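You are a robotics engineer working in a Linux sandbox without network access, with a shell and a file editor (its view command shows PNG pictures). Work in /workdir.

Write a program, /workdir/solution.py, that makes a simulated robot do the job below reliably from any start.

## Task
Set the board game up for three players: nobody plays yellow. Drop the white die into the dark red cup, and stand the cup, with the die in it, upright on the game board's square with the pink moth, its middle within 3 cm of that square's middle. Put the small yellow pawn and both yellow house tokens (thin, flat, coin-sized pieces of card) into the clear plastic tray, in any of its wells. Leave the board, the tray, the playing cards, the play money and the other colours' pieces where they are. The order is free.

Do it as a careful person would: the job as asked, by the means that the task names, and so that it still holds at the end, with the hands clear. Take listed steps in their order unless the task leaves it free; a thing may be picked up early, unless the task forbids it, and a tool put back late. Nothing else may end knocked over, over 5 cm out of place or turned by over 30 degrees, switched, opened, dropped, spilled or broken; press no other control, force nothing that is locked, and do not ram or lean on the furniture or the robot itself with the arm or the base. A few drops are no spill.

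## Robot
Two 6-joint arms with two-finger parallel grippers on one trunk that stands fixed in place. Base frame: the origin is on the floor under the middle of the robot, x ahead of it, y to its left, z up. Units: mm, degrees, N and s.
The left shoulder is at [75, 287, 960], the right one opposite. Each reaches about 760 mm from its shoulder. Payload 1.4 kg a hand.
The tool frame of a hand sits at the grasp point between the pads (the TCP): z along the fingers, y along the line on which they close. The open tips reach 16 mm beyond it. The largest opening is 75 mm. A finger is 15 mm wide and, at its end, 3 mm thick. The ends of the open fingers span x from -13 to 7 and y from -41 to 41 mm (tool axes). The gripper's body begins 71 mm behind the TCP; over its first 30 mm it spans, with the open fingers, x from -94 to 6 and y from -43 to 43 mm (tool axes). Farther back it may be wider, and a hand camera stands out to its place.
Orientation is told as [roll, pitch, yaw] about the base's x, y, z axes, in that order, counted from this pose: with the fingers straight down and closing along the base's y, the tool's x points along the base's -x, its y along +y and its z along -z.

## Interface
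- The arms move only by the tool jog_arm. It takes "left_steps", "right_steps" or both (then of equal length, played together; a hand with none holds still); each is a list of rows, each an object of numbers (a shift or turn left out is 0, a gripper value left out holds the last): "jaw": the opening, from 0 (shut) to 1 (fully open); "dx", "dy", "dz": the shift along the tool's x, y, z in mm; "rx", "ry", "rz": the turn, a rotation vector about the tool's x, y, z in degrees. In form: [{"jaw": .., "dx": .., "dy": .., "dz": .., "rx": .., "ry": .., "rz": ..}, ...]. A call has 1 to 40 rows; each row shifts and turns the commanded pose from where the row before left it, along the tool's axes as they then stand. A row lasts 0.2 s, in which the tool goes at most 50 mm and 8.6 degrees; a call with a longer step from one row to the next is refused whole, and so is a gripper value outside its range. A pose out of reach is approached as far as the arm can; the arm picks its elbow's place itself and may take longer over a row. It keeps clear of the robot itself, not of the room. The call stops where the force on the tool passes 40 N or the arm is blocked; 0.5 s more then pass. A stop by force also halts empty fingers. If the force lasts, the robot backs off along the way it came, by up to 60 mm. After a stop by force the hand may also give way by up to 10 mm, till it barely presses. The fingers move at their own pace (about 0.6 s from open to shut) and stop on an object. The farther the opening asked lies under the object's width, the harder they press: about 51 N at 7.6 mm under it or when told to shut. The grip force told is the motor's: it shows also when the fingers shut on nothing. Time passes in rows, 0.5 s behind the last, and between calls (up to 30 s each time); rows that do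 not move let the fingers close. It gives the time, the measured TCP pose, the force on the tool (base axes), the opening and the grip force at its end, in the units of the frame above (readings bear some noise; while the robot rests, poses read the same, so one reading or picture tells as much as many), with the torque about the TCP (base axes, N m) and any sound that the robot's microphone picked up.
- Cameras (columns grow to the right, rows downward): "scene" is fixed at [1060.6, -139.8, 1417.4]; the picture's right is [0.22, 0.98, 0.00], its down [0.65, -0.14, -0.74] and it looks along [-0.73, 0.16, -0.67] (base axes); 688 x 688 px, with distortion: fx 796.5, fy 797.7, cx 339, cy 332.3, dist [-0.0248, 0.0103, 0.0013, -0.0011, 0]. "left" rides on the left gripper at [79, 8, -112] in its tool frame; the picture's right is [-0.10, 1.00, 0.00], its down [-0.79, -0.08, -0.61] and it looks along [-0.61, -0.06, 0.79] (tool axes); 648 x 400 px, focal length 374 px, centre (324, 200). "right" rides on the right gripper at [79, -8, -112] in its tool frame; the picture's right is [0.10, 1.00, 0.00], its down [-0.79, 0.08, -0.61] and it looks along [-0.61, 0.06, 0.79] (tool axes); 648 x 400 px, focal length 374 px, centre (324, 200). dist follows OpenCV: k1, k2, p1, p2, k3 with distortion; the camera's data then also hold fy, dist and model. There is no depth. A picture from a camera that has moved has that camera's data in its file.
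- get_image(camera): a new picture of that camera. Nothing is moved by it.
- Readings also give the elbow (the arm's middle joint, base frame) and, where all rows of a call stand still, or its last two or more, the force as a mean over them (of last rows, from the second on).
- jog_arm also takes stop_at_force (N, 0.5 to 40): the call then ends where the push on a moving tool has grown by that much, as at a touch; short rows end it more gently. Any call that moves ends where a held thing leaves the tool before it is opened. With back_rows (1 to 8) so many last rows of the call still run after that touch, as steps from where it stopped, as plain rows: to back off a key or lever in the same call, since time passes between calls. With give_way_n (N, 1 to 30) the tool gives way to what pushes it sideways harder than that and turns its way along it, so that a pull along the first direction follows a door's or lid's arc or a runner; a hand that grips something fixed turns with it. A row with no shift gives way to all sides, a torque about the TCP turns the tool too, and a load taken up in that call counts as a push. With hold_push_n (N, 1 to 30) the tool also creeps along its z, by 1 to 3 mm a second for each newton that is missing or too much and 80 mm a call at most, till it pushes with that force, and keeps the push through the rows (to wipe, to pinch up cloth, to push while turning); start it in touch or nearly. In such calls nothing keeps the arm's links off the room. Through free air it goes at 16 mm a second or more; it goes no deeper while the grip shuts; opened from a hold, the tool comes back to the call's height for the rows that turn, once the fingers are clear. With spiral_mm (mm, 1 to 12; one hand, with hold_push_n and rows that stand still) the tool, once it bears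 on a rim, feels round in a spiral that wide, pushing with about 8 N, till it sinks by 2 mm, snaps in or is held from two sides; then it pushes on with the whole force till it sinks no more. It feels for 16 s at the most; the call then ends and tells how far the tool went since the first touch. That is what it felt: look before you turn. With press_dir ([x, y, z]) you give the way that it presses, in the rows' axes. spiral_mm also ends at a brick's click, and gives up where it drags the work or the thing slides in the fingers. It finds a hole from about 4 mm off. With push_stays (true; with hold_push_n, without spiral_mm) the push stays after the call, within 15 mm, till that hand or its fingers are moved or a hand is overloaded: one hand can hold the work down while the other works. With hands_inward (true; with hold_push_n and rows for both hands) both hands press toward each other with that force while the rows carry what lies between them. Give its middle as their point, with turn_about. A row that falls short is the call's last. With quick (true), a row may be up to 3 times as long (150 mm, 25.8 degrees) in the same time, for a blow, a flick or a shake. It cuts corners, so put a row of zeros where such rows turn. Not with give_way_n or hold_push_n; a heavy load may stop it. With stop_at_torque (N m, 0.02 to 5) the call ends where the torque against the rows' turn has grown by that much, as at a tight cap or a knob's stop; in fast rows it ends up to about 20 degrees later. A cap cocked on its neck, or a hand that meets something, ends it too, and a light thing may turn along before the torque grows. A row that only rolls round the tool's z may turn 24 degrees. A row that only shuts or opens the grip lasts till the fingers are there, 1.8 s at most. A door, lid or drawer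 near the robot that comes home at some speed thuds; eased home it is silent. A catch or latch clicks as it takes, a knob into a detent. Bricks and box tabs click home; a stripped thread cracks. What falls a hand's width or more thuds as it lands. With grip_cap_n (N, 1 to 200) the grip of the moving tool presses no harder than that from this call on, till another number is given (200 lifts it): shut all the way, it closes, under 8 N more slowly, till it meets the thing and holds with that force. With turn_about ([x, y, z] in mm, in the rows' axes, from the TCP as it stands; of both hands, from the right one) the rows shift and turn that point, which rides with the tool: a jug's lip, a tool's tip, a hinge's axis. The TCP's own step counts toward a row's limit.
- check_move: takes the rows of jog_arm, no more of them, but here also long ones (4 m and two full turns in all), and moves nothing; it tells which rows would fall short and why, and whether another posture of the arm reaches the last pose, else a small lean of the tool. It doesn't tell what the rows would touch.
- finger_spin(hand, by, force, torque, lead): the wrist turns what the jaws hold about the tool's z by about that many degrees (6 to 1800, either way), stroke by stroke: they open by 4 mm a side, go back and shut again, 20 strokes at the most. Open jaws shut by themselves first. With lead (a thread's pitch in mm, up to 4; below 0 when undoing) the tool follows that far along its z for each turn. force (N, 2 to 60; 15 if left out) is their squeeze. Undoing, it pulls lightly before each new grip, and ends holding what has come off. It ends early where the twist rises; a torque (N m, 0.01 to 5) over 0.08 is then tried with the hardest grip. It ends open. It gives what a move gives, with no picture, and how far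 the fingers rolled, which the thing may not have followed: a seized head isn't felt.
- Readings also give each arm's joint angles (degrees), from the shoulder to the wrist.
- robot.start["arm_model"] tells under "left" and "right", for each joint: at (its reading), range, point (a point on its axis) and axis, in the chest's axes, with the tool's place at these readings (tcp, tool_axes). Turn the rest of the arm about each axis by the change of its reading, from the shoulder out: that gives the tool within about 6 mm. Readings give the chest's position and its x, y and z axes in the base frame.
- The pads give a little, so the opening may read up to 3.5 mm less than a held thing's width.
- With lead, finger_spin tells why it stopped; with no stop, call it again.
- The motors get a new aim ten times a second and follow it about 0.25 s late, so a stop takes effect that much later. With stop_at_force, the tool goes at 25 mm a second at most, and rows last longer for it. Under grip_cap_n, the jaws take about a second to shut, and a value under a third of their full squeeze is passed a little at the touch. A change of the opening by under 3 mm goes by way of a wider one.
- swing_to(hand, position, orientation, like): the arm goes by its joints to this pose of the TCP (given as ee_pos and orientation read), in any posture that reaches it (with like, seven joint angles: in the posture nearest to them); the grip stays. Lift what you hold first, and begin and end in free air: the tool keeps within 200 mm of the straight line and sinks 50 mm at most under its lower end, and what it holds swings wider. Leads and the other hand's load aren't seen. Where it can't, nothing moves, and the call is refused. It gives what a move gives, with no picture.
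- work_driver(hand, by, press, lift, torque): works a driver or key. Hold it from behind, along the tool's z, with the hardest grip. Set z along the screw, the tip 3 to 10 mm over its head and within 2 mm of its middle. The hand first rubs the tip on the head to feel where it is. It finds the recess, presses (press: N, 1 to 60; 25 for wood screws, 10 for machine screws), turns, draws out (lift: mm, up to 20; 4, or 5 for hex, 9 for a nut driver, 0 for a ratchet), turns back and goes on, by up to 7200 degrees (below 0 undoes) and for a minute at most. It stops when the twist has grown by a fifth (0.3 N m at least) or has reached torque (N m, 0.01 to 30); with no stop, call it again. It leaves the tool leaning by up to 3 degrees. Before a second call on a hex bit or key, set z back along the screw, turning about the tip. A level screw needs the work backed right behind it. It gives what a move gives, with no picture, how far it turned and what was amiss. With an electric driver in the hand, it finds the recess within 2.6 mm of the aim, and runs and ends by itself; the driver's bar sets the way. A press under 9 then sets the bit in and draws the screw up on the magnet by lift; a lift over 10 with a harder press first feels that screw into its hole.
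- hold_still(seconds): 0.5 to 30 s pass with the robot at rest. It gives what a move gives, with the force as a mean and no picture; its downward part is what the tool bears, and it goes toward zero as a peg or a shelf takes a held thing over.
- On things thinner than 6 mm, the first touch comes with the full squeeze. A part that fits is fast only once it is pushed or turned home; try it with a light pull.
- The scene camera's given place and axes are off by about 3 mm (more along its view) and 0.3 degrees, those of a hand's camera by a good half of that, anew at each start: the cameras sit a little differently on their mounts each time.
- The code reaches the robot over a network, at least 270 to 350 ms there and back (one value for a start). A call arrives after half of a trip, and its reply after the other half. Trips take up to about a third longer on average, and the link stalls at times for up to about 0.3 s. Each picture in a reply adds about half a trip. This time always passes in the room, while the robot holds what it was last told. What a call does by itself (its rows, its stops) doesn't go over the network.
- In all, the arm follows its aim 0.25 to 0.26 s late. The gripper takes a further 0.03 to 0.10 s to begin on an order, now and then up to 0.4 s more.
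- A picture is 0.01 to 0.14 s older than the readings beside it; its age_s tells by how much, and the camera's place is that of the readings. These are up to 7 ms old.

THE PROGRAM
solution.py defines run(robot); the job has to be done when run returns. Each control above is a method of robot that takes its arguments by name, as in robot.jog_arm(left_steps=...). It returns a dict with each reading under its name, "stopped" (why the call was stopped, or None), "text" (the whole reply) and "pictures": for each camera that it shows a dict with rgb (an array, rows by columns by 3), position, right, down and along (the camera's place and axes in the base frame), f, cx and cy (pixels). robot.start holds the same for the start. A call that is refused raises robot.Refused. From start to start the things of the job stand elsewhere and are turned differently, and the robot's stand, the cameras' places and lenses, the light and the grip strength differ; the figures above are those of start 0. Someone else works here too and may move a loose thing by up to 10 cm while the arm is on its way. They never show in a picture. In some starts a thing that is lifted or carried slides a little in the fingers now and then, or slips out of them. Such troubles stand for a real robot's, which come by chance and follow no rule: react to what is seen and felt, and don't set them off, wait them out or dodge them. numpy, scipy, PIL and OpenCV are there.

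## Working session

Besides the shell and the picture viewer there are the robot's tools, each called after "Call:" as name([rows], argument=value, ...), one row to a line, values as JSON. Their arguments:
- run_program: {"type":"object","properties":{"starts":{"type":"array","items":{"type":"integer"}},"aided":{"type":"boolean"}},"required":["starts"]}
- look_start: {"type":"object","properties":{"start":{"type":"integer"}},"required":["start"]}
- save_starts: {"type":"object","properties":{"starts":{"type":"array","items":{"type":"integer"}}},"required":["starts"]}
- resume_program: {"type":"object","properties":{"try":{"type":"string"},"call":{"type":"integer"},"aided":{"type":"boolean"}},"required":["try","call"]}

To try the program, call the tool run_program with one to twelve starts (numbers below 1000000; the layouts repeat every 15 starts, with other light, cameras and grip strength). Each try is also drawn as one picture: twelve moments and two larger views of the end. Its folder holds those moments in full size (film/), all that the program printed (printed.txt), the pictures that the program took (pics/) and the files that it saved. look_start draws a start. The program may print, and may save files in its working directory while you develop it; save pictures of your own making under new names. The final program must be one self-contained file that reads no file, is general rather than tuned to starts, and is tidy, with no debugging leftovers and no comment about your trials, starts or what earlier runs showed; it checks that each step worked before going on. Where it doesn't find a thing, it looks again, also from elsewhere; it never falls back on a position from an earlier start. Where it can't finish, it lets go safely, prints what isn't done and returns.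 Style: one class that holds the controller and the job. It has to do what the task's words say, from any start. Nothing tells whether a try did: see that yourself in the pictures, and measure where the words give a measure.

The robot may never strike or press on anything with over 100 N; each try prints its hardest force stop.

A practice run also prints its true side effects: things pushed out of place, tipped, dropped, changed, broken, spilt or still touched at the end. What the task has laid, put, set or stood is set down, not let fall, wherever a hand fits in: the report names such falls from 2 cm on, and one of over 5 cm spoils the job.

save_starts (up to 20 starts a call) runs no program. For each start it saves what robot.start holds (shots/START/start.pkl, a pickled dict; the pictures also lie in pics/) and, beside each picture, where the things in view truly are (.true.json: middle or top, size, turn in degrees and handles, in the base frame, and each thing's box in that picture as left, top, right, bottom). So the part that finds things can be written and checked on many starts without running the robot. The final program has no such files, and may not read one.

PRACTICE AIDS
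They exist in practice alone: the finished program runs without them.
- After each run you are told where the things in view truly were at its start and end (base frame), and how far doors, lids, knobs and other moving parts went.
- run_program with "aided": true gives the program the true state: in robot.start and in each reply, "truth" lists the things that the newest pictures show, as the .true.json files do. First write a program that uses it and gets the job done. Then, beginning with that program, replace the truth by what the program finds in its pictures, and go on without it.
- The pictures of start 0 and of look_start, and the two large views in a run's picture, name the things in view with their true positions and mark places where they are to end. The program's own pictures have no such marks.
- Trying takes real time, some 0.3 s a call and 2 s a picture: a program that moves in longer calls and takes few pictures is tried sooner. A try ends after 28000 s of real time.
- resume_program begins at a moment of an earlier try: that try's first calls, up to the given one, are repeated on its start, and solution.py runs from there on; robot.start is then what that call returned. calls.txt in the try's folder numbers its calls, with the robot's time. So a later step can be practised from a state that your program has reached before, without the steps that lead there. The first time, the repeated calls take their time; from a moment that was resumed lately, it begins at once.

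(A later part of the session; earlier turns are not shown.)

```bash
cd /workdir; ls runs/*; ls runs/002_start0/pics; head -c 5000 runs/002_start0/printed.txt; head -5 runs/002_start0/calls.txt
```

```text
calls.txt
film
film.png
pics
printed.txt
solution.py
000_left.json
000_left.png
000_right.json
000_right.png
000_scene.json
000_scene.png
028_left.json
028_left.png
032_left.json
032_left.png
/workdir/runs/002_start0 ['.link', 'solution.py', 'printed.txt', 'pics'] True ['Refused', 'start']
dict_keys(['stopped', 'text', 'clock', 'left_ee_pos', 'left_orientation', 'left_wrist_force', 'left_wrist_torque', 'left_width', 'left_grasp_force', 'left_joint angles', 'left_elbow', 'right_ee_pos', 'right_orientation', 'right_wrist_force', 'right_wrist_torque', 'right_width', 'right_grasp_force', 'right_joint angles', 'right_elbow', 'chest position', 'chest axes', 'truth', 'pictures', 'arm_model'])
['die', 'dice cup', 'pink moth square', 'yellow pawn', 'clear game tray', 'yellow house token', 'yellow house token', 'yellow-backed golden moth card', 'yellow-backed silver whale card', 'yellow-backed night moth card', 'yellow-backed white egret card', 'yellow-backed sand crab card', 'yellow-backed purple crab card', 'yellow-backed red crane card', 'yellow-backed turtle card', 'yellow-backed speckled hen card']
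zero 0.9 [254.4, 95.5, 1006.9] [-0.5, 0.2, -0.2] [0.1, 0.3, -0.3] 75.0 [40.4, 9.3, 0.0, 88.4, 82.1, 89.5, 40.2] None []
clock: 0.9
left_ee_pos: [254.4, 95.5, 1006.9]
left_orientation: [-0.5, 0.2, -0.2]
left_wrist_force: [0.1, 0.3, -0.3]
left_mean force: [-0.22, 0.33, 0.0]
left_wrist_torque: [-0.01, 0.01, -0.01]
left_width: 75.0
left_grasp_force: 0.1
left_joint angles: [40.4, 9.3, 0.0, 88.4, 82.1, 89.5, 40.2]
left_elbow: [108.9, 262.4, 1220.9]
right_ee_pos: [305.5, -143.8, 1010.0]
right_orientation: [0.2, -1.2, 0.1]
right_wrist_force: [0.3, -0.1, 0.5]
right_mean force: [0.33, -0.2, -0.14]
right_wrist_torque: [-0.01, 0.02, 0.03]
right_width: 74.9
right_grasp_force: 0.1
right_joint angles: [28.6, 11.8, 0.0, 84.6, 82.5, 90.4, 28.4]
right_elbow: [125.4, -266.0, 1218.8]
left joints allow a turn about the tool's z of: [170.0, -80.0]
chest position: [-0.1, -0.1, 960.1]
chest axes: [[1.0, 0.0, 0.0], [0.0, 1.0, 0.0], [0.0, 0.0, 1.0]]
dict_keys(['stopped', 'text', 'clock', 'left_ee_pos', 'left_orientation', 'left_wrist_force', 'left_mean force', 'left_wrist_torque', 'left_width', 'left_grasp_force', 'left_joint angles', 'left_elbow', 'right_ee_pos', 'right_orientation', 'right_wrist_force', 'right_mean force', 'right_wrist_torque', 'right_width', 'right_grasp_force', 'right_joint angles', 'right_elbow', "left joints allow a turn about the tool's z of", 'chest position', 'chest axes', 'truth', 'pictures'])
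zero 1.9 [254.4, 95.5, 1006.9] [-0.5, 0.2, -0.2] [0.0, -0.8, 0.2] 75.0 [40.4, 9.3, 0.0, 88.4, 82.1, 89.5, 40.2] None []
x+100 3.7 [349.9, 93.1, 1007.3] [-1.1, -1.0, 0.0] [3.2, -2.1, 1.4] 75.0 [31.6, 27.1, 0.0, 64.5, 86.9, 89.5, 31.6] None []
zero 4.7 [349.8, 93.3, 1007.2] [-1.1, -1.0, 0.0] [0.0, -0.6, 0.8] 75.0 [31.6, 27.1, 0.0, 64.5, 87.0, 89.6, 31.5] None []
hold 6.5 [349.8, 93.4, 1007.1] [-1.1, -0.9, 0.0] [-0.7, -0.8, 0.0] 75.0 [31.6, 27.1, 0.0, 64.5, 87.0, 89.6, 31.5] None []
z-100 8.1 [349.2, 92.9, 905.7] [-0.8, -0.5, 0.0] [2.0, -1.1, 2.1] 75.0 [31.7, 27.4, 0.0, 87.4, 64.5, 89.6, 31.7] None []
hold 10.0 [349.0, 93.0, 905.7] [-0.8, -0.4, 0.0] [2.1, -1.1, 2.1] 75.0 [31.7, 27.4, 0.0, 87.4, 64.5, 89.6, 31.7] None []
y+2 11.0 [347.8, 95.8, 903.9] [-0.5, 0.0, 0.0] [2.9, -1.6, 2.0] 75.0 [31.4, 27.4, 0.0, 87.9, 64.5, 89.6, 31.4] None []
y+2 12.0 [346.8, 97.4, 902.8] [-0.4, 0.2, 0.0] [4.5, -4.1, 0.7] 75.0 [31.3, 27.3, 0.0, 88.2, 64.4, 89.6, 31.2] None []
y+2 13.1 [347.4, 99.3, 902.2] [-0.3, 0.3, -0.1] [3.6, -3.5, 1.2] 75.0 [31.0, 27.3, 0.0, 88.4, 64.4, 89.6, 31.0] None []
y+2 14.1 [346.7, 102.2, 901.1] [-0.2, 0.5, 0.0] [-0.1, -1.2, -0.8] 75.0 [30.7, 27.1, 0.0, 89.1, 64.2, 89.6, 30.7] None []
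y-2 15.1 [346.3, 101.7, 901.2] [-0.2, 0.5, -0.1] [-0.2, 0.0, -1.4] 75.0 [30.8, 27.1, 0.0, 89.1, 64.2, 89.6, 30.7] None []
y-2 16.2 [345.9, 100.9, 901.0] [-0.2, 0.5, -0.2] [-1.0, 0.7, -1.0] 75.0 [31.0, 27.1, 0.0, 89.0, 64.2, 89.6, 30.8] None []
y-2 17.3 [347.0, 98.1, 902.8] [-0.4, 0.1, -0.2] [0.0, 0.1, -0.4] 75.0 [31.2, 27.1, 0.0, 88.6, 64.2, 89.6, 31.0] None []
y-2 18.3 [347.7, 96.5, 904.3] [-0.6, -0.1, -0.2] [-3.0, 2.1, -0.2] 75.0 [31.4, 27.1, 0.0, 88.2, 64.3, 89.6, 31.1] None []
x+2 19.4 [349.4, 96.4, 905.6] [-0.7, -0.3, -0.2] [-5.3, 3.2, -1.1] 75.0 [31.3, 27.2, 0.0, 87.7, 64.5, 89.6, 31.1] None []
x+2 20.4 [351.4, 95.1, 906.3] [-0.7, -0.4, -0.2] [-6.0, 3.7, -2.5] 75.0 [31.2, 27.6, 0.0, 86.9, 64.8, 89.6, 31.1] None []
x+2 21.5 [353.4, 94.6, 906.5] [-0.7, -0.4, -0.1] [-4.9, 2.3, -0.7] 75.0 [31.1, 28.0, 0.0, 86.2, 65.0, 89.6, 31.1] None []
x+2 22.5 [354.9, 94.6, 906.8] [-0.7, -0.4, 0.0] [-7.3, 3.9, -2.2] 75.0 [31.0, 28.3, 0.0, 85.7, 65.2, 89.6, 31.0] None []
x-2 23.5 [354.9, 94.2, 907.0] [-0.8, -0.5, -0.1] [-0.5, -0.5, 0.0] 75.0 [31.1, 28.3, 0.0, 85.7, 65.2, 89.6, 31.0] None []
x-2 24.6 [354.0, 94.5, 906.2] [-0.7, -0.3, -0.1] [2.3, -2.2, 1.2] 75.0 [31.2, 28.3, 0.0, 85.9, 65.2, 89.6, 31.0] None []
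x-2 25.7 [350.5, 95.8, 902.8] [-0.3, 0.3, -0.2] [3.3, -2.3, 0.6] 75.0 [31.2, 28.3, 0.0, 86.8, 65.0, 89.6, 31.1] None []
x-2 26.7 [348.8, 95.8, 901.4] [-0.2, 0.4, -0.2] [4.8, -1.5, 0.4] 75.0 [31.4, 28.2, 0.0, 87.3, 64.8, 89.6, 31.2] None []
1 0.9 s jog_arm
2 1.9 s jog_arm
3 3.7 s jog_arm
4 4.7 s jog_arm
5 6.5 s hold_still
```

```bash
cd /workdir; cat > a1.py <<'E'
import json,pickle,numpy as np,cv2
from scipy.spatial.transform import Rotation as Rot
from scipy.optimize import least_squares
np.set_printoptions(precision=1,suppress=True,linewidth=200)
for i in range(15):
    s=pickle.load(open(f'shots/{i}/start.pkl','rb'))
    for c in ['scene','left','right']:
        p=s['pictures'][c]
        T=[t for t in json.load(open(f'shots/{i}/pics/000_{c}.true.json'))['things'] if t['name'] in('die','yellow pawn','yellow house token') and 'box' in t]
        R=np.array([p['right'],p['down'],p['along']]).T
        out=[]
        for t in T:
            X=np.array(t['centre'])+[0,0,.5]; b=t['box']; uv=np.array([b[0]+b[2],b[1]+b[3]])/2
            q=R.T@(X-p['position']); 
            if c=='scene':
                pr=cv2.projectPoints(q[None],np.zeros(3),np.zeros(3),np.array([[p['f'],0,p['cx']],[0,p['fy'],p['cy']],[0,0,1]]),p['dist'])[0].ravel()
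            else: pr=q[:2]/q[2]*p['f']+[p['cx'],p['cy']]
            out.append(uv-pr)
        print(i,c,*out, p.get('dist',''),p.get('model',''))
E
python3 a1.py
```

```text
0 scene [-0.5  3.7] [-1.8  5.2] [-0.9  4.3] [-1.2  4.9] [-0.  0.  0. -0.  0.] radial
0 left [-9.1 14.4] [-10.4  12.5] [-9.6  8.8] [-10.8   6.8]  
0 right [-16.   -4.8] [-19.1  -3.4] [-20.5  -2.2] [-22.3  -0.8]  
1 scene [-7.6  4. ] [-7.5  3.7] [-7.   3.2] [-6.9  2.9] [-0.  0.  0. -0.  0.] radial
1 left [-13.1   9.7] [-11.1  15.3] [-13.2  22.6]  
1 right [ 3.3 -2.1] [ 2.1 -0.1] [5.  4.8]  
2 scene [ 0.7 -1.2] [ 0.1 -2. ] [-0.8 -0.8] [-1.3 -1.7] [-0.  0.  0. -0.  0.] radial
2 left [ -1.2 -10.9] [-0.5 -8.1] [ 2.2 -4.9] [ 2.7 -1.2]  
2 right [  0.7 -12.2] [  0.5 -14.1] [  5.2 -16.9] [  8.5 -19.3]  
3 scene [2.6 1.7] [1.9 1.8] [1.5 1. ] [1.8 0.1] [-0.  0.  0. -0.  0.] radial
3 left [-3.6 -4. ] [-3.6 -2. ] [-1.7 -2.7] [-1.8 -1.1]  
3 right [ 9.  10.8] [ 8.4 13.1] [ 8. 20.]  
4 scene [-3.9  0.5] [-4.4  2.3] [-3.6  1.1] [-4.   0.8] [-0.  0.  0. -0.  0.] radial
4 left [-2.7  5.2] [-2.7  5.9] [-2.   4.2] [-2.8  4.1]  
4 right [-0.2 -5.1] [-0.  -5.3]  
5 scene [-3.2  2.8] [-3.3  2.5] [-3.4  2.7] [-2.2  2.5] [-0.  0.  0. -0.  0.] radial
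5 left [-25.9  -4.1] [-23.6   1.7] [-20.4   7.7] [-25.8  14.4]  
5 right [ 4.3 -6.2] [ 0.9 -2.6] [1.4 6.6] [-9.8 15.2]  
6 scene [1.2 1.5] [1.6 2.6] [1.5 0.8] [1.9 1.5] [-0.  0.  0. -0.  0.] radial
6 left [-12.3  -6.5] [-11.7  -2.5] [-10.7  -4.8] [-15.    6.3]  
6 right [18.8 11.4] [21.2 10.6]  
7 scene [3.8 0.4] [2.4 1.4] [ 3.9 -0.2] [ 4.  -0.2] [-0.  0.  0. -0.  0.] radial
7 left [-21.4  -6.6] [-21.8  -5.8] [-19.8  -7.4] [-28.6   4. ]  
7 right [18.9  4.1] [15.9  3. ]  
8 scene [2.7 0.1] [ 1.7 -1. ] [3.  0.9] [3.3 1.5] [-0.  0.  0. -0.  0.] radial
8 left [-2.9 -4.7] [-2.4 -3.9] [ 1.1 -5.6] [ 0.4 -5.1]  
8 right [14.5  7.3] [14.2  8.9] [19.6 16.8] [14.1 20. ]  
9 scene [ 0.1 -1.8] [-0.8 -0. ] [ 1.2 -1.4] [ 0.8 -1.9] [-0.  0.  0. -0.  0.] radial
9 left [-6.1 17. ] [-7.2 20. ] [-8.6 24.7] [-7.  21.5]  
9 right [6.8 5.9] [7.1 3.3] [14.5 -4.5] [12.5 -0.2]  
10 scene [-1.1 -0.3] [-1.8 -1.7] [-0.8 -0.9] [-0.5 -2.6] [-0.  0.  0. -0.  0.] radial
10 left [-6.8  4.3] [-3.6 10.6] [-2.  11.4] [-5.3 24. ]  
10 right [13.7 -1.8] [15.7 -4.4] [15.9 -4.1]  
11 scene [0.9 1.1] [-0.6  1.4] [0.3 0.7] [-0.5  0.4] [-0.  0.  0. -0.  0.] radial
11 left [ -9.6 -18.2] [-6.5 -9.9] [ -7.8 -13.8] [-10.8   7.6]  
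11 right [-0.9  2.1] [-3.1  2. ] [-1.4  2.3]  
12 scene [-5.6 -6.7] [-6.8 -5.9] [-6.3 -6.7] [-6.8 -6.2] [-0.  0.  0. -0.  0.] radial
12 left [ 1.1 -2.8] [2.1 3.8] [4.9 9.6] [ 3.6 19.2]  
12 right [-0.8  7.1] [-3.  14.2] [-2.3 24. ]  
13 scene [-6.   3.4] [-6.9  3.2] [-6.1  5.3] [-6.1  5.1] [-0.  0.  0. -0.  0.] radial
13 left [9.1 1.2] [7.7 2.2] [8.9 1.7] [9.  1.6]  
13 right [-0.2 -1.9] [ 1.1 -5.6] [  8.5 -14. ] [ 10.  -12.4]  
14 scene [ 3.5 -1.2] [2.4 0.7] [3.5 0.3] [ 3.4 -0.1] [-0.  0.  0. -0.  0.] radial
14 left [-6.2  5.6] [-7.8 11. ] [-8.6 20.4] [-13.3  25.3]  
14 right [-4.7  0.9] [-10.1   5.6] [-17.4  18.4] [-21.4  22.6]  
```

```bash
cd /workdir; cat > dev.py <<'E'
import pickle, numpy as np
from scipy.spatial.transform import Rotation as Rot
np.set_printoptions(precision=1,suppress=True,linewidth=200)
R0=np.diag([-1.,1,-1])
def rmat(o): return Rot.from_euler('xyz',o,degrees=True).as_matrix()@R0
def rpy(R): return Rot.from_matrix(R@R0).as_euler('xyz',degrees=True)
class Dev:
    def __init__(s,robot):
        s.robot=robot; s.r=robot.start; s.log=[]
        s.cmd={h:(np.array(s.r[h+'_ee_pos'],float),rmat(s.r[h+'_orientation'])) for h in('left','right')}
    def pos(s,h): return np.array(s.r[h+'_ee_pos'])
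    def ori(s,h): return np.array(s.r[h+'_orientation'])
    def swing(s,h,p,o):
        s.r=s.robot.swing_to(hand=h,position=list(map(float,p)),orientation=list(map(float,o))); s.cmd[h]=(np.array(p,float),rmat(o))
    def move(s,h,p,o=None,jaw=None,step=30,rest=0,**kw):
        p0,Ra=s.cmd[h]; p=np.array(p,float); Rb=Ra if o is None else rmat(o)
        rv=Rot.from_matrix(Ra.T@Rb).as_rotvec(degrees=True)
        n=int(max(1,np.ceil(np.linalg.norm(p-p0)/step),np.ceil(np.linalg.norm(rv)/7)))
        rows=[];R=Ra
        for i in range(n):
            d=R.T@(p-p0)/n
            row=dict(zip(['dx','dy','dz','rx','ry','rz'],map(float,[*d,*(rv/n)])))
            if jaw is not None: row['jaw']=float(jaw)
            rows.append(row); R=R@Rot.from_rotvec(rv/n,degrees=True).as_matrix()
        rows+=[{'dx':0}]*rest
        s.r=s.robot.jog_arm(**{h+'_steps':rows},**kw); s.cmd[h]=(p,Rb)
        return s.r
    def show(s,h,tag=''):
        r=s.r; print(tag,r['clock'],'cmd',s.cmd[h][0],rpy(s.cmd[h][1]),'pos',r[h+'_ee_pos'],r[h+'_orientation'],'F',r[h+'_wrist_force'],'w',r[h+'_width'],r[h+'_grasp_force'],r['stopped'])
    def pic(s,c,tag=''):
        g=s.robot.get_image(camera=c)
        s.log.append(dict(cam=c,tag=tag,pic=g['pictures'][c],truth=g.get('truth'),r={k:v for k,v in s.r.items() if k not in('pictures','truth')},cmd=dict(s.cmd)))
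        return g['pictures'][c]
    def save(s):
        pickle.dump(dict(start=s.robot.start,log=s.log),open('log.pkl','wb'))
E
cat > solution.py <<'E'
import sys; sys.path.insert(0,'/workdir')
from dev import *
def run(robot):
    d=Dev(robot)
    T={t['name']:t for t in robot.start['truth']}
    m=np.array(T['pink moth square']['top']); ox=m[0]-545; oy=m[1]+219
    h='right'
    d.swing(h,[330,-250,980],[0,0,0]); d.pic(h)
    for p,o in [([480,-250,950],[0,0,0]),([480,-250,870],[0,0,0]),([530,-260,870],[0,-5,0]),([540,-260,800],[0,-10,0]),([540,-300,800],[0,-10,0]),([540,-260,800],[0,-10,0]),
                ([540,-260,900],[0,-20,0]),([500,-260,900],[0,-10,30]),([500,-260,900],[0,-10,-30]),([500,-260,900],[15,0,0]),([500,-260,900],[-15,0,0]),([450,-260,900],[0,15,0]),
                ([450,-130,900],[0,0,0]),([420,-60,900],[0,0,0]),([400,-130,950],[0,0,0]),([400,-350,950],[0,0,0]),([450,-400,850],[0,0,0]),([480,-250,950],[0,0,0])]:
        p=np.array(p,float)+[min(ox,0),oy,0]
        d.move(h,p,o,rest=1); d.show(h); d.pic(h)
    d.move(h,[300,-300,1000],[0,0,0])
    d.pic('scene')
    d.save()
E
```

```text
(no output)
```

Call:
run_program(starts=[0,5,7], aided=true)

```text
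start 0: the program ran to its end; ended at 48 s after 40 calls; force stops 0; side effects: none; picture: runs/003_start0/film.png
truly, at the start (base frame, mm): die middle [458.0, -23.0, 746.0], turned -150.0 degrees; dice cup middle [424.0, -136.0, 778.0], turned 129.0 degrees; pink moth square top [545.0, -219.0, 741.0], turned -90.0 degrees; yellow pawn middle [425.0, 53.0, 745.0], turned -90.0 degrees; clear game tray middle [594.0, 152.0, 753.0], turned 90.0 degrees; yellow house token middle [427.0, 121.0, 740.0], turned -105.0 degrees; yellow house token middle [408.0, 164.0, 740.0], turned 20.0 degrees; yellow-backed golden moth card middle [450.0, -247.0, 744.0]; yellow-backed silver whale card middle [453.0, -247.0, 746.0]; yellow-backed night moth card middle [449.0, -247.0, 743.0]; yellow-backed white egret card middle [453.0, -247.0, 745.0]; yellow-backed sand crab card middle [447.0, -249.0, 742.0]; yellow-backed purple crab card middle [443.0, -249.0, 740.0]; yellow-backed red crane card middle [452.0, -248.0, 745.0]; yellow-backed turtle card middle [445.0, -251.0, 741.0]; yellow-backed speckled hen card middle [451.0, -250.0, 744.0]
truly, at the end (base frame, mm): die middle [458.0, -23.0, 746.0], turned -150.0 degrees; dice cup middle [424.0, -136.0, 778.0], turned 129.0 degrees; pink moth square top [545.0, -219.0, 741.0], turned -90.0 degrees; yellow pawn middle [425.0, 53.0, 745.0], turned -90.0 degrees; clear game tray middle [594.0, 152.0, 753.0], turned 90.0 degrees; yellow house token middle [427.0, 121.0, 740.0], turned -105.0 degrees; yellow house token middle [408.0, 164.0, 740.0], turned 20.0 degrees; yellow-backed turtle card middle [445.0, -251.0, 741.0]; yellow-backed purple crab card middle [443.0, -249.0, 740.0]; yellow-backed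 sand crab card middle [447.0, -249.0, 742.0]; yellow-backed golden moth card middle [450.0, -247.0, 744.0]; yellow-backed silver whale card middle [453.0, -247.0, 746.0]; yellow-backed red crane card middle [452.0, -248.0, 745.0]; yellow-backed night moth card middle [449.0, -247.0, 743.0]; yellow-backed speckled hen card middle [451.0, -250.0, 744.0]; yellow-backed white egret card middle [453.0, -247.0, 745.0]
 3.6 cmd [ 480. -250.  950.] [0. 0. 0.] pos [473.0, -250.7, 954.8] [-0.5, -0.6, -0.2] F [-6.4, 0.5, -2.6] w 74.9 0.2 None
 5.8 cmd [ 480. -250.  870.] [0. 0. 0.] pos [478.5, -249.1, 877.5] [-0.5, -1.0, -0.1] F [5.5, 0.6, 1.6] w 74.9 0.1 None
 7.9 cmd [ 530. -260.  870.] [ 0. -5.  0.] pos [527.3, -259.0, 876.1] [0.0, -5.7, -0.2] F [4.3, 1.0, 1.1] w 74.9 0.1 None
 10.0 cmd [ 540. -260.  800.] [  0. -10.   0.] pos [534.5, -259.0, 799.2] [0.2, -10.1, -0.3] F [3.0, 1.1, 0.8] w 74.9 0.0 None
 11.9 cmd [ 540. -300.  800.] [  0. -10.   0.] pos [533.4, -300.1, 795.8] [-0.3, -9.7, -0.2] F [-4.0, -0.1, 0.4] w 74.9 0.1 None
 13.8 cmd [ 540. -260.  800.] [  0. -10.   0.] pos [533.2, -260.0, 797.2] [0.2, -9.9, 0.3] F [-3.5, -0.2, -0.9] w 74.9 0.0 None
 16.2 cmd [ 540. -260.  900.] [  0. -20.   0.] pos [535.2, -260.1, 893.6] [0.1, -19.9, 0.2] F [3.6, 0.7, -0.3] w 74.9 0.1 None
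 18.8 cmd [ 500. -260.  900.] [  0. -10.  30.] pos [494.2, -261.8, 897.1] [-0.1, -9.9, 29.4] F [-4.6, -0.1, -2.7] w 74.9 0.1 None
 22.1 cmd [ 500. -260.  900.] [  0. -10. -30.] pos [496.1, -257.3, 897.9] [0.6, -10.1, -29.5] F [1.8, 0.5, -0.9] w 74.9 0.0 None
 24.8 cmd [ 500. -260.  900.] [15.  0.  0.] pos [494.3, -259.2, 902.1] [14.5, -1.0, -0.3] F [-0.5, 0.1, -0.1] w 74.9 0.0 None
 27.4 cmd [ 500. -260.  900.] [-15.   0.   0.] pos [495.8, -260.6, 902.8] [-14.7, -0.9, 0.0] F [3.4, 1.0, 0.8] w 74.9 0.1 None
 29.3 cmd [ 450. -260.  900.] [ 0. 15.  0.] pos [469.9, -260.0, 896.9] [-8.1, 6.7, -0.8] F [-1.0, -0.2, -0.3] w 74.9 0.1 None
 31.8 cmd [ 450. -130.  900.] [0. 0. 0.] pos [468.5, -130.1, 879.1] [-7.5, -7.2, 1.7] F [11.1, 5.1, 0.5] w 74.9 0.1 None
 34.0 cmd [420. -60. 900.] [0. 0. 0.] pos [438.2, -61.8, 872.3] [-6.9, -8.1, 1.6] F [1.2, 0.5, 0.2] w 74.9 0.0 None
 36.1 cmd [ 400. -130.  950.] [0. 0. 0.] pos [414.5, -124.2, 919.4] [-7.3, -8.2, 1.2] F [3.3, 1.9, 0.7] w 74.9 0.0 None
 39.2 cmd [ 400. -350.  950.] [0. 0. 0.] pos [411.1, -343.4, 946.0] [-7.8, -7.1, 1.1] F [0.3, 0.8, -1.6] w 74.9 0.1 None
 41.8 cmd [ 450. -400.  850.] [0. 0. 0.] pos [473.0, -404.9, 869.8] [-7.7, -7.8, 1.2] F [-4.2, 1.4, -0.6] w 74.9 0.0 None
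 44.7 cmd [ 480. -250.  950.] [0. 0. 0.] pos [490.4, -243.5, 952.1] [-7.1, -8.2, 1.7] F [-6.3, -2.5, -2.4] w 74.9 0.1 None

start 5: the program ran to its end; ended at 46 s after 40 calls; force stops 0; side effects: none; picture: runs/003_start5/film.png
truly, at the start (base frame, mm): die middle [338.0, -24.0, 746.0], turned -115.0 degrees; dice cup middle [400.0, -83.0, 778.0], turned 178.0 degrees; pink moth square top [495.0, -218.0, 741.0], turned -90.0 degrees; yellow pawn middle [375.0, 53.0, 745.0], turned -90.0 degrees; clear game tray middle [564.0, 93.0, 753.0], turned -12.0 degrees; yellow house token middle [375.0, 190.0, 740.0], turned -105.0 degrees; yellow house token middle [411.0, 344.0, 740.0], turned -18.0 degrees; yellow-backed silver whale card middle [403.0, -246.0, 746.0]; yellow-backed golden moth card middle [401.0, -247.0, 744.0]; yellow-backed night moth card middle [400.0, -247.0, 743.0]; yellow-backed red crane card middle [403.0, -248.0, 745.0]; yellow-backed sand crab card middle [398.0, -249.0, 742.0]; yellow-backed purple crab card middle [394.0, -249.0, 740.0]; yellow-backed turtle card middle [396.0, -251.0, 741.0]; yellow-backed speckled hen card middle [402.0, -250.0, 744.0]; yellow-backed starfish card middle [407.0, -253.0, 742.0]
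truly, at the end (base frame, mm): die middle [338.0, -24.0, 746.0], turned -115.0 degrees; dice cup middle [400.0, -83.0, 778.0], turned 178.0 degrees; pink moth square top [495.0, -218.0, 741.0], turned -90.0 degrees; yellow pawn middle [375.0, 53.0, 745.0], turned -90.0 degrees; clear game tray middle [564.0, 93.0, 753.0], turned -12.0 degrees; yellow house token middle [375.0, 190.0, 740.0], turned -105.0 degrees; yellow house token middle [411.0, 344.0, 740.0], turned -18.0 degrees; blue-backed golden carp card middle [405.0, -352.0, 746.0]; yellow-backed silver whale card middle [403.0, -246.0, 746.0]; yellow-backed red crane card middle [403.0, -248.0, 745.0]; yellow-backed golden moth card middle [401.0, -247.0, 744.0]; yellow-backed turtle card middle [396.0, -251.0, 741.0]; yellow-backed sand crab card middle [398.0, -249.0, 742.0]; yellow-backed speckled hen card middle [402.0, -250.0, 744.0]; blue-backed green carp card middle [408.0, -348.0, 745.0]; yellow-backed night moth card middle [400.0, -247.0, 743.0]
 3.5 cmd [ 430. -249.  950.] [0. 0. 0.] pos [428.7, -249.0, 952.4] [-0.4, -0.6, 0.0] F [-6.1, -0.6, -1.7] w 75.0 0.0 None
 5.6 cmd [ 430. -249.  870.] [0. 0. 0.] pos [433.0, -249.0, 876.3] [-0.3, -0.9, 0.0] F [-0.4, 1.1, 2.9] w 75.0 0.1 None
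 7.5 cmd [ 480. -259.  870.] [ 0. -5.  0.] pos [478.3, -258.4, 873.5] [0.0, -5.2, -0.1] F [-6.9, -0.2, -2.0] w 75.0 0.0 None
 9.5 cmd [ 490. -259.  800.] [  0. -10.   0.] pos [491.9, -258.0, 806.0] [0.3, -10.6, -0.1] F [1.2, -0.1, 1.6] w 75.0 0.0 None
 11.4 cmd [ 490. -299.  800.] [  0. -10.   0.] pos [492.0, -299.7, 803.8] [-0.4, -10.3, -0.2] F [-1.3, -0.3, 1.7] w 75.0 0.1 None
 13.3 cmd [ 490. -259.  800.] [  0. -10.   0.] pos [490.2, -259.1, 803.3] [0.3, -10.2, 0.1] F [-4.9, -1.2, 0.9] w 75.0 0.1 None
 15.5 cmd [ 490. -259.  900.] [  0. -20.   0.] pos [488.8, -259.3, 893.6] [0.2, -19.1, 0.0] F [8.4, 0.0, 0.3] w 75.0 0.0 None
 18.0 cmd [ 450. -259.  900.] [  0. -10.  30.] pos [449.0, -260.3, 894.6] [0.0, -9.4, 29.6] F [-0.5, -1.2, -1.7] w 75.0 0.0 None
 21.3 cmd [ 450. -259.  900.] [  0. -10. -30.] pos [450.2, -257.8, 896.3] [0.1, -9.5, -29.5] F [0.7, 0.5, -0.6] w 75.0 0.1 None
 23.9 cmd [ 450. -259.  900.] [15.  0.  0.] pos [448.8, -258.7, 901.8] [14.7, -0.6, -0.2] F [-6.0, 0.8, -0.5] w 75.0 0.0 None
 26.4 cmd [ 450. -259.  900.] [-15.   0.   0.] pos [449.5, -259.4, 901.6] [-14.7, -0.2, 0.0] F [-6.4, -2.4, -1.1] w 75.0 0.0 None
 28.6 cmd [ 400. -259.  900.] [ 0. 15.  0.] pos [401.6, -258.2, 901.5] [-0.5, 14.0, -0.3] F [-2.4, 1.0, 1.1] w 75.0 0.0 None
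 31.1 cmd [ 400. -129.  900.] [0. 0. 0.] pos [399.3, -128.9, 894.2] [-0.1, 0.9, 0.2] F [2.0, 0.7, -0.4] w 75.0 0.0 None
 33.2 cmd [370. -59. 900.] [0. 0. 0.] pos [369.3, -58.9, 900.9] [0.7, -0.2, 0.2] F [-3.7, -2.3, 0.6] w 75.0 0.0 None
 35.2 cmd [ 350. -129.  950.] [0. 0. 0.] pos [350.2, -124.9, 944.7] [0.3, 0.2, -0.1] F [3.6, 3.3, 1.2] w 75.0 0.0 None
 38.3 cmd [ 350. -349.  950.] [0. 0. 0.] pos [348.5, -348.2, 947.3] [-0.2, 0.4, -0.2] F [-2.9, 1.0, -2.3] w 75.0 0.2 None
 40.8 cmd [ 400. -399.  850.] [0. 0. 0.] pos [396.6, -396.2, 849.7] [-0.4, 0.2, -0.1] F [-4.0, 1.5, -0.8] w 75.0 0.1 None
 43.6 cmd [ 430. -249.  950.] [0. 0. 0.] pos [430.6, -251.1, 950.1] [0.0, -0.3, 0.1] F [0.3, 0.4, -1.0] w 75.0 0.1 None

start 7: the program ran to its end; ended at 47 s after 40 calls; force stops 0; side effects: none; picture: runs/003_start7/film.png
truly, at the start (base frame, mm): die middle [453.0, 99.0, 746.0], turned -94.0 degrees; dice cup middle [415.0, -90.0, 778.0], turned -43.0 degrees; pink moth square top [545.0, -169.0, 741.0], turned -90.0 degrees; yellow pawn middle [425.0, 103.0, 745.0], turned -90.0 degrees; clear game tray middle [618.0, 191.0, 753.0], turned -176.0 degrees; yellow house token middle [466.0, 62.0, 740.0], turned -41.0 degrees; yellow house token middle [389.0, 428.0, 740.0], turned -169.0 degrees; yellow-backed purple crab card middle [443.0, -199.0, 740.0]; yellow-backed golden moth card middle [450.0, -197.0, 744.0]; yellow-backed night moth card middle [449.0, -197.0, 743.0]; yellow-backed sand crab card middle [447.0, -199.0, 742.0]; yellow-backed silver whale card middle [453.0, -197.0, 746.0]; yellow-backed turtle card middle [445.0, -201.0, 741.0]; yellow-backed white egret card middle [453.0, -197.0, 745.0]; yellow-backed red crane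 card middle [452.0, -198.0, 745.0]; yellow-backed speckled hen card middle [451.0, -200.0, 744.0]
truly, at the end (base frame, mm): die middle [453.0, 99.0, 746.0], turned -94.0 degrees; dice cup middle [442.0, -32.0, 778.0], turned -45.0 degrees; pink moth square top [545.0, -169.0, 741.0], turned -90.0 degrees; yellow pawn middle [425.0, 103.0, 745.0], turned -90.0 degrees; clear game tray middle [618.0, 191.0, 753.0], turned -176.0 degrees; yellow house token middle [466.0, 62.0, 740.0], turned -41.0 degrees; yellow house token middle [389.0, 428.0, 740.0], turned -169.0 degrees; blue-backed golden carp card middle [454.0, -302.0, 746.0]; blue-backed golden pheasant card middle [457.0, -303.0, 745.0]; blue-backed pink moth card middle [449.0, -297.0, 740.0]; blue-backed green carp card middle [457.0, -298.0, 745.0]; blue-backed blue whale card middle [452.0, -293.0, 741.0]; blue-backed squid card middle [450.0, -307.0, 741.0]; blue-backed green snail card middle [455.0, -292.0, 742.0]; blue-backed grey heron card middle [457.0, -294.0, 744.0]; blue-backed red beetle card middle [455.0, -307.0, 743.0]
 3.8 cmd [ 480. -200.  950.] [0. 0. 0.] pos [476.1, -205.2, 951.3] [0.2, -2.3, 0.2] F [-10.6, -2.9, -4.9] w 75.1 0.1 None
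 5.8 cmd [ 480. -200.  870.] [0. 0. 0.] pos [470.3, -206.3, 866.1] [-0.3, 0.3, 0.1] F [6.3, 1.3, 0.8] w 75.1 0.0 None
 7.8 cmd [ 530. -210.  870.] [ 0. -5.  0.] pos [521.2, -212.6, 873.6] [0.4, -5.7, -0.1] F [-3.3, -0.6, 0.0] w 75.1 0.0 None
 9.8 cmd [ 540. -210.  800.] [  0. -10.   0.] pos [531.7, -212.9, 797.6] [0.4, -9.9, -0.1] F [-1.8, -0.3, -0.5] w 75.1 0.0 None
 11.7 cmd [ 540. -250.  800.] [  0. -10.   0.] pos [528.2, -253.7, 794.4] [-0.2, -9.3, -0.2] F [4.9, 1.1, -1.0] w 75.1 0.1 None
 13.6 cmd [ 540. -210.  800.] [  0. -10.   0.] pos [532.4, -211.8, 804.4] [0.6, -10.9, 0.2] F [3.2, 0.5, 0.1] w 75.1 0.0 None
 15.9 cmd [ 540. -210.  900.] [  0. -20.   0.] pos [533.2, -214.3, 895.9] [0.5, -19.9, 0.0] F [5.5, 0.0, 0.8] w 75.1 0.1 None
 18.4 cmd [ 500. -210.  900.] [  0. -10.  30.] pos [489.5, -216.6, 894.8] [0.0, -9.8, 29.4] F [-2.3, -0.3, -3.1] w 75.1 0.1 None
 21.7 cmd [ 500. -210.  900.] [  0. -10. -30.] pos [491.4, -210.8, 897.1] [0.4, -10.1, -29.5] F [4.2, 1.1, 0.4] w 75.1 0.1 None
 24.4 cmd [ 500. -210.  900.] [15.  0.  0.] pos [490.4, -213.9, 903.5] [14.7, -0.8, -0.1] F [-6.6, -0.1, -0.3] w 75.1 0.1 None
 26.8 cmd [ 500. -210.  900.] [-15.   0.   0.] pos [496.5, -212.8, 901.7] [-14.0, -2.6, 0.2] F [-8.6, -2.2, -2.2] w 75.1 0.1 None
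 28.3 cmd [ 450. -210.  900.] [ 0. 15.  0.] pos [488.9, -212.5, 894.7] [-13.0, -0.2, -0.2] F [3.6, 1.1, 0.2] w 75.1 0.1 None
 30.8 cmd [450. -80. 900.] [0. 0. 0.] pos [479.4, -86.8, 868.6] [-13.3, -12.8, 3.6] F [-0.6, -1.2, 0.2] w 75.1 0.1 None
 32.8 cmd [420. -10. 900.] [0. 0. 0.] pos [452.1, -18.8, 850.5] [-12.9, -13.3, 3.5] F [-6.5, -5.6, -0.3] w 75.1 0.1 None
 34.9 cmd [400. -80. 950.] [0. 0. 0.] pos [419.5, -76.4, 899.5] [-13.6, -12.7, 3.2] F [5.3, 4.3, 0.0] w 75.1 0.1 None
 38.0 cmd [ 400. -300.  950.] [0. 0. 0.] pos [422.5, -294.8, 951.9] [-13.8, -12.9, 3.1] F [3.9, 0.4, 0.0] w 75.1 0.0 None
 40.5 cmd [ 450. -350.  850.] [0. 0. 0.] pos [491.4, -361.4, 885.1] [-13.6, -13.4, 3.1] F [-4.8, 0.2, -0.1] w 75.1 0.0 None
 43.4 cmd [ 480. -200.  950.] [0. 0. 0.] pos [497.8, -192.0, 954.3] [-12.8, -13.6, 3.4] F [-7.2, -2.8, -2.4] w 75.1 0.0 None
```

```bash
cd /workdir; cat > cam.py <<'E'
import numpy as np, cv2, json, pickle
from scipy.spatial.transform import Rotation as Rot
from scipy.optimize import least_squares
np.set_printoptions(precision=1,suppress=True,linewidth=200)
class Cam:
    def __init__(s,p):
        s.rgb=p['rgb']; s.t=np.array(p['position'],float)
        R=np.array([p['right'],p['down'],p['along']],float).T; u,_,v=np.linalg.svd(R); s.R=u@v
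        s.K=np.array([[p['f'],0,p['cx']],[0,p.get('fy',p['f']),p['cy']],[0,0,1.]]); s.dist=np.array(p.get('dist',np.zeros(5)),float)
    def moved(s,x):
        import copy; c=copy.copy(s); c.R=Rot.from_rotvec(x[:3],degrees=True).as_matrix()@s.R; c.t=s.t+x[3:6]; return c
    def proj(s,X):
        X=np.asarray(X,float); q=(X-s.t)@s.R; z=np.maximum(q[...,2],1e-3); x=q[...,0]/z; y=q[...,1]/z
        k1,k2,p1,p2,k3=s.dist; r=x*x+y*y; g=1+r*(k1+r*(k2+r*k3))
        xd=x*g+2*p1*x*y+p2*(r+2*x*x); yd=y*g+p1*(r+2*y*y)+2*p2*x*y
        return np.stack([xd*s.K[0,0]+s.K[0,2],yd*s.K[1,1]+s.K[1,2]],-1)
    def ray(s,uv):
        uv=np.asarray(uv,float); n=cv2.undistortPoints(uv.reshape(-1,1,2),s.K,s.dist).reshape(uv.shape)
        return np.concatenate([n,np.ones(uv.shape[:-1]+(1,))],-1)@s.R.T
    def hit(s,uv,z):
        d=s.ray(uv); return s.t+d*((z-s.t[2])/d[...,2:3])
    def ortho(s,x0,x1,y0,y1,z,res=1.,img=None):
        X,Y=np.meshgrid(np.arange(x0,x1,res),np.arange(y0,y1,res),indexing='ij')
        uv=s.proj(np.stack([X,Y,np.full(X.shape,z)],-1)).astype(np.float32)
        return cv2.remap(s.rgb if img is None else img,uv[...,0],uv[...,1],cv2.INTER_CUBIC)
def truecam(i):
    s=pickle.load(open(f'shots/{i}/start.pkl','rb')); c=Cam(s['pictures']['scene'])
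    A=json.load(open(f'shots/{i}/pics/000_scene.true.json'))['things']
    T=[t for t in A if t['name'] in('die','yellow pawn','yellow house token') and 'box' in t]
    X=np.array([t['centre'] for t in T])+[0,0,.5]; uv=np.array([[t['box'][0]+t['box'][2],t['box'][1]+t['box'][3]] for t in T])/2-.5
    r=least_squares(lambda x:np.r_[(c.moved(x).proj(X)-uv).ravel()/.6,x[:3]/.3,x[3:]/3],np.zeros(6))
    m=[t for t in A if t['name']=='pink moth square'][0]['top']
    return c.moved(r.x),np.array([50*round((m[0]-545)/50),50*round((m[1]+219)/50),0])
E
cat > a2.py <<'E'
from cam import *
ims=[];ws=[]
for i in range(15):
    c,o=truecam(i)
    im=c.ortho(340+o[0],900+o[0],-600+o[1],520+o[1],741).astype(float); w=c.ortho(340+o[0],900+o[0],-600+o[1],520+o[1],741,img=np.ones((688,688),np.float32))>.99
    im*=160/np.median(im[60:150,480:600].reshape(-1,3),0)
    im[~w]=np.nan
    ims.append(im)
M=np.nan_to_num(np.nanmedian(ims,0)).clip(0,255).astype(np.uint8)
cv2.imwrite('v/map.png',M[...,::-1])
E
python3 a2.py 2>&1 | grep -v -i warn
```

```text
  M=np.nan_to_num(np.nanmedian(ims,0)).clip(0,255).astype(np.uint8)
```

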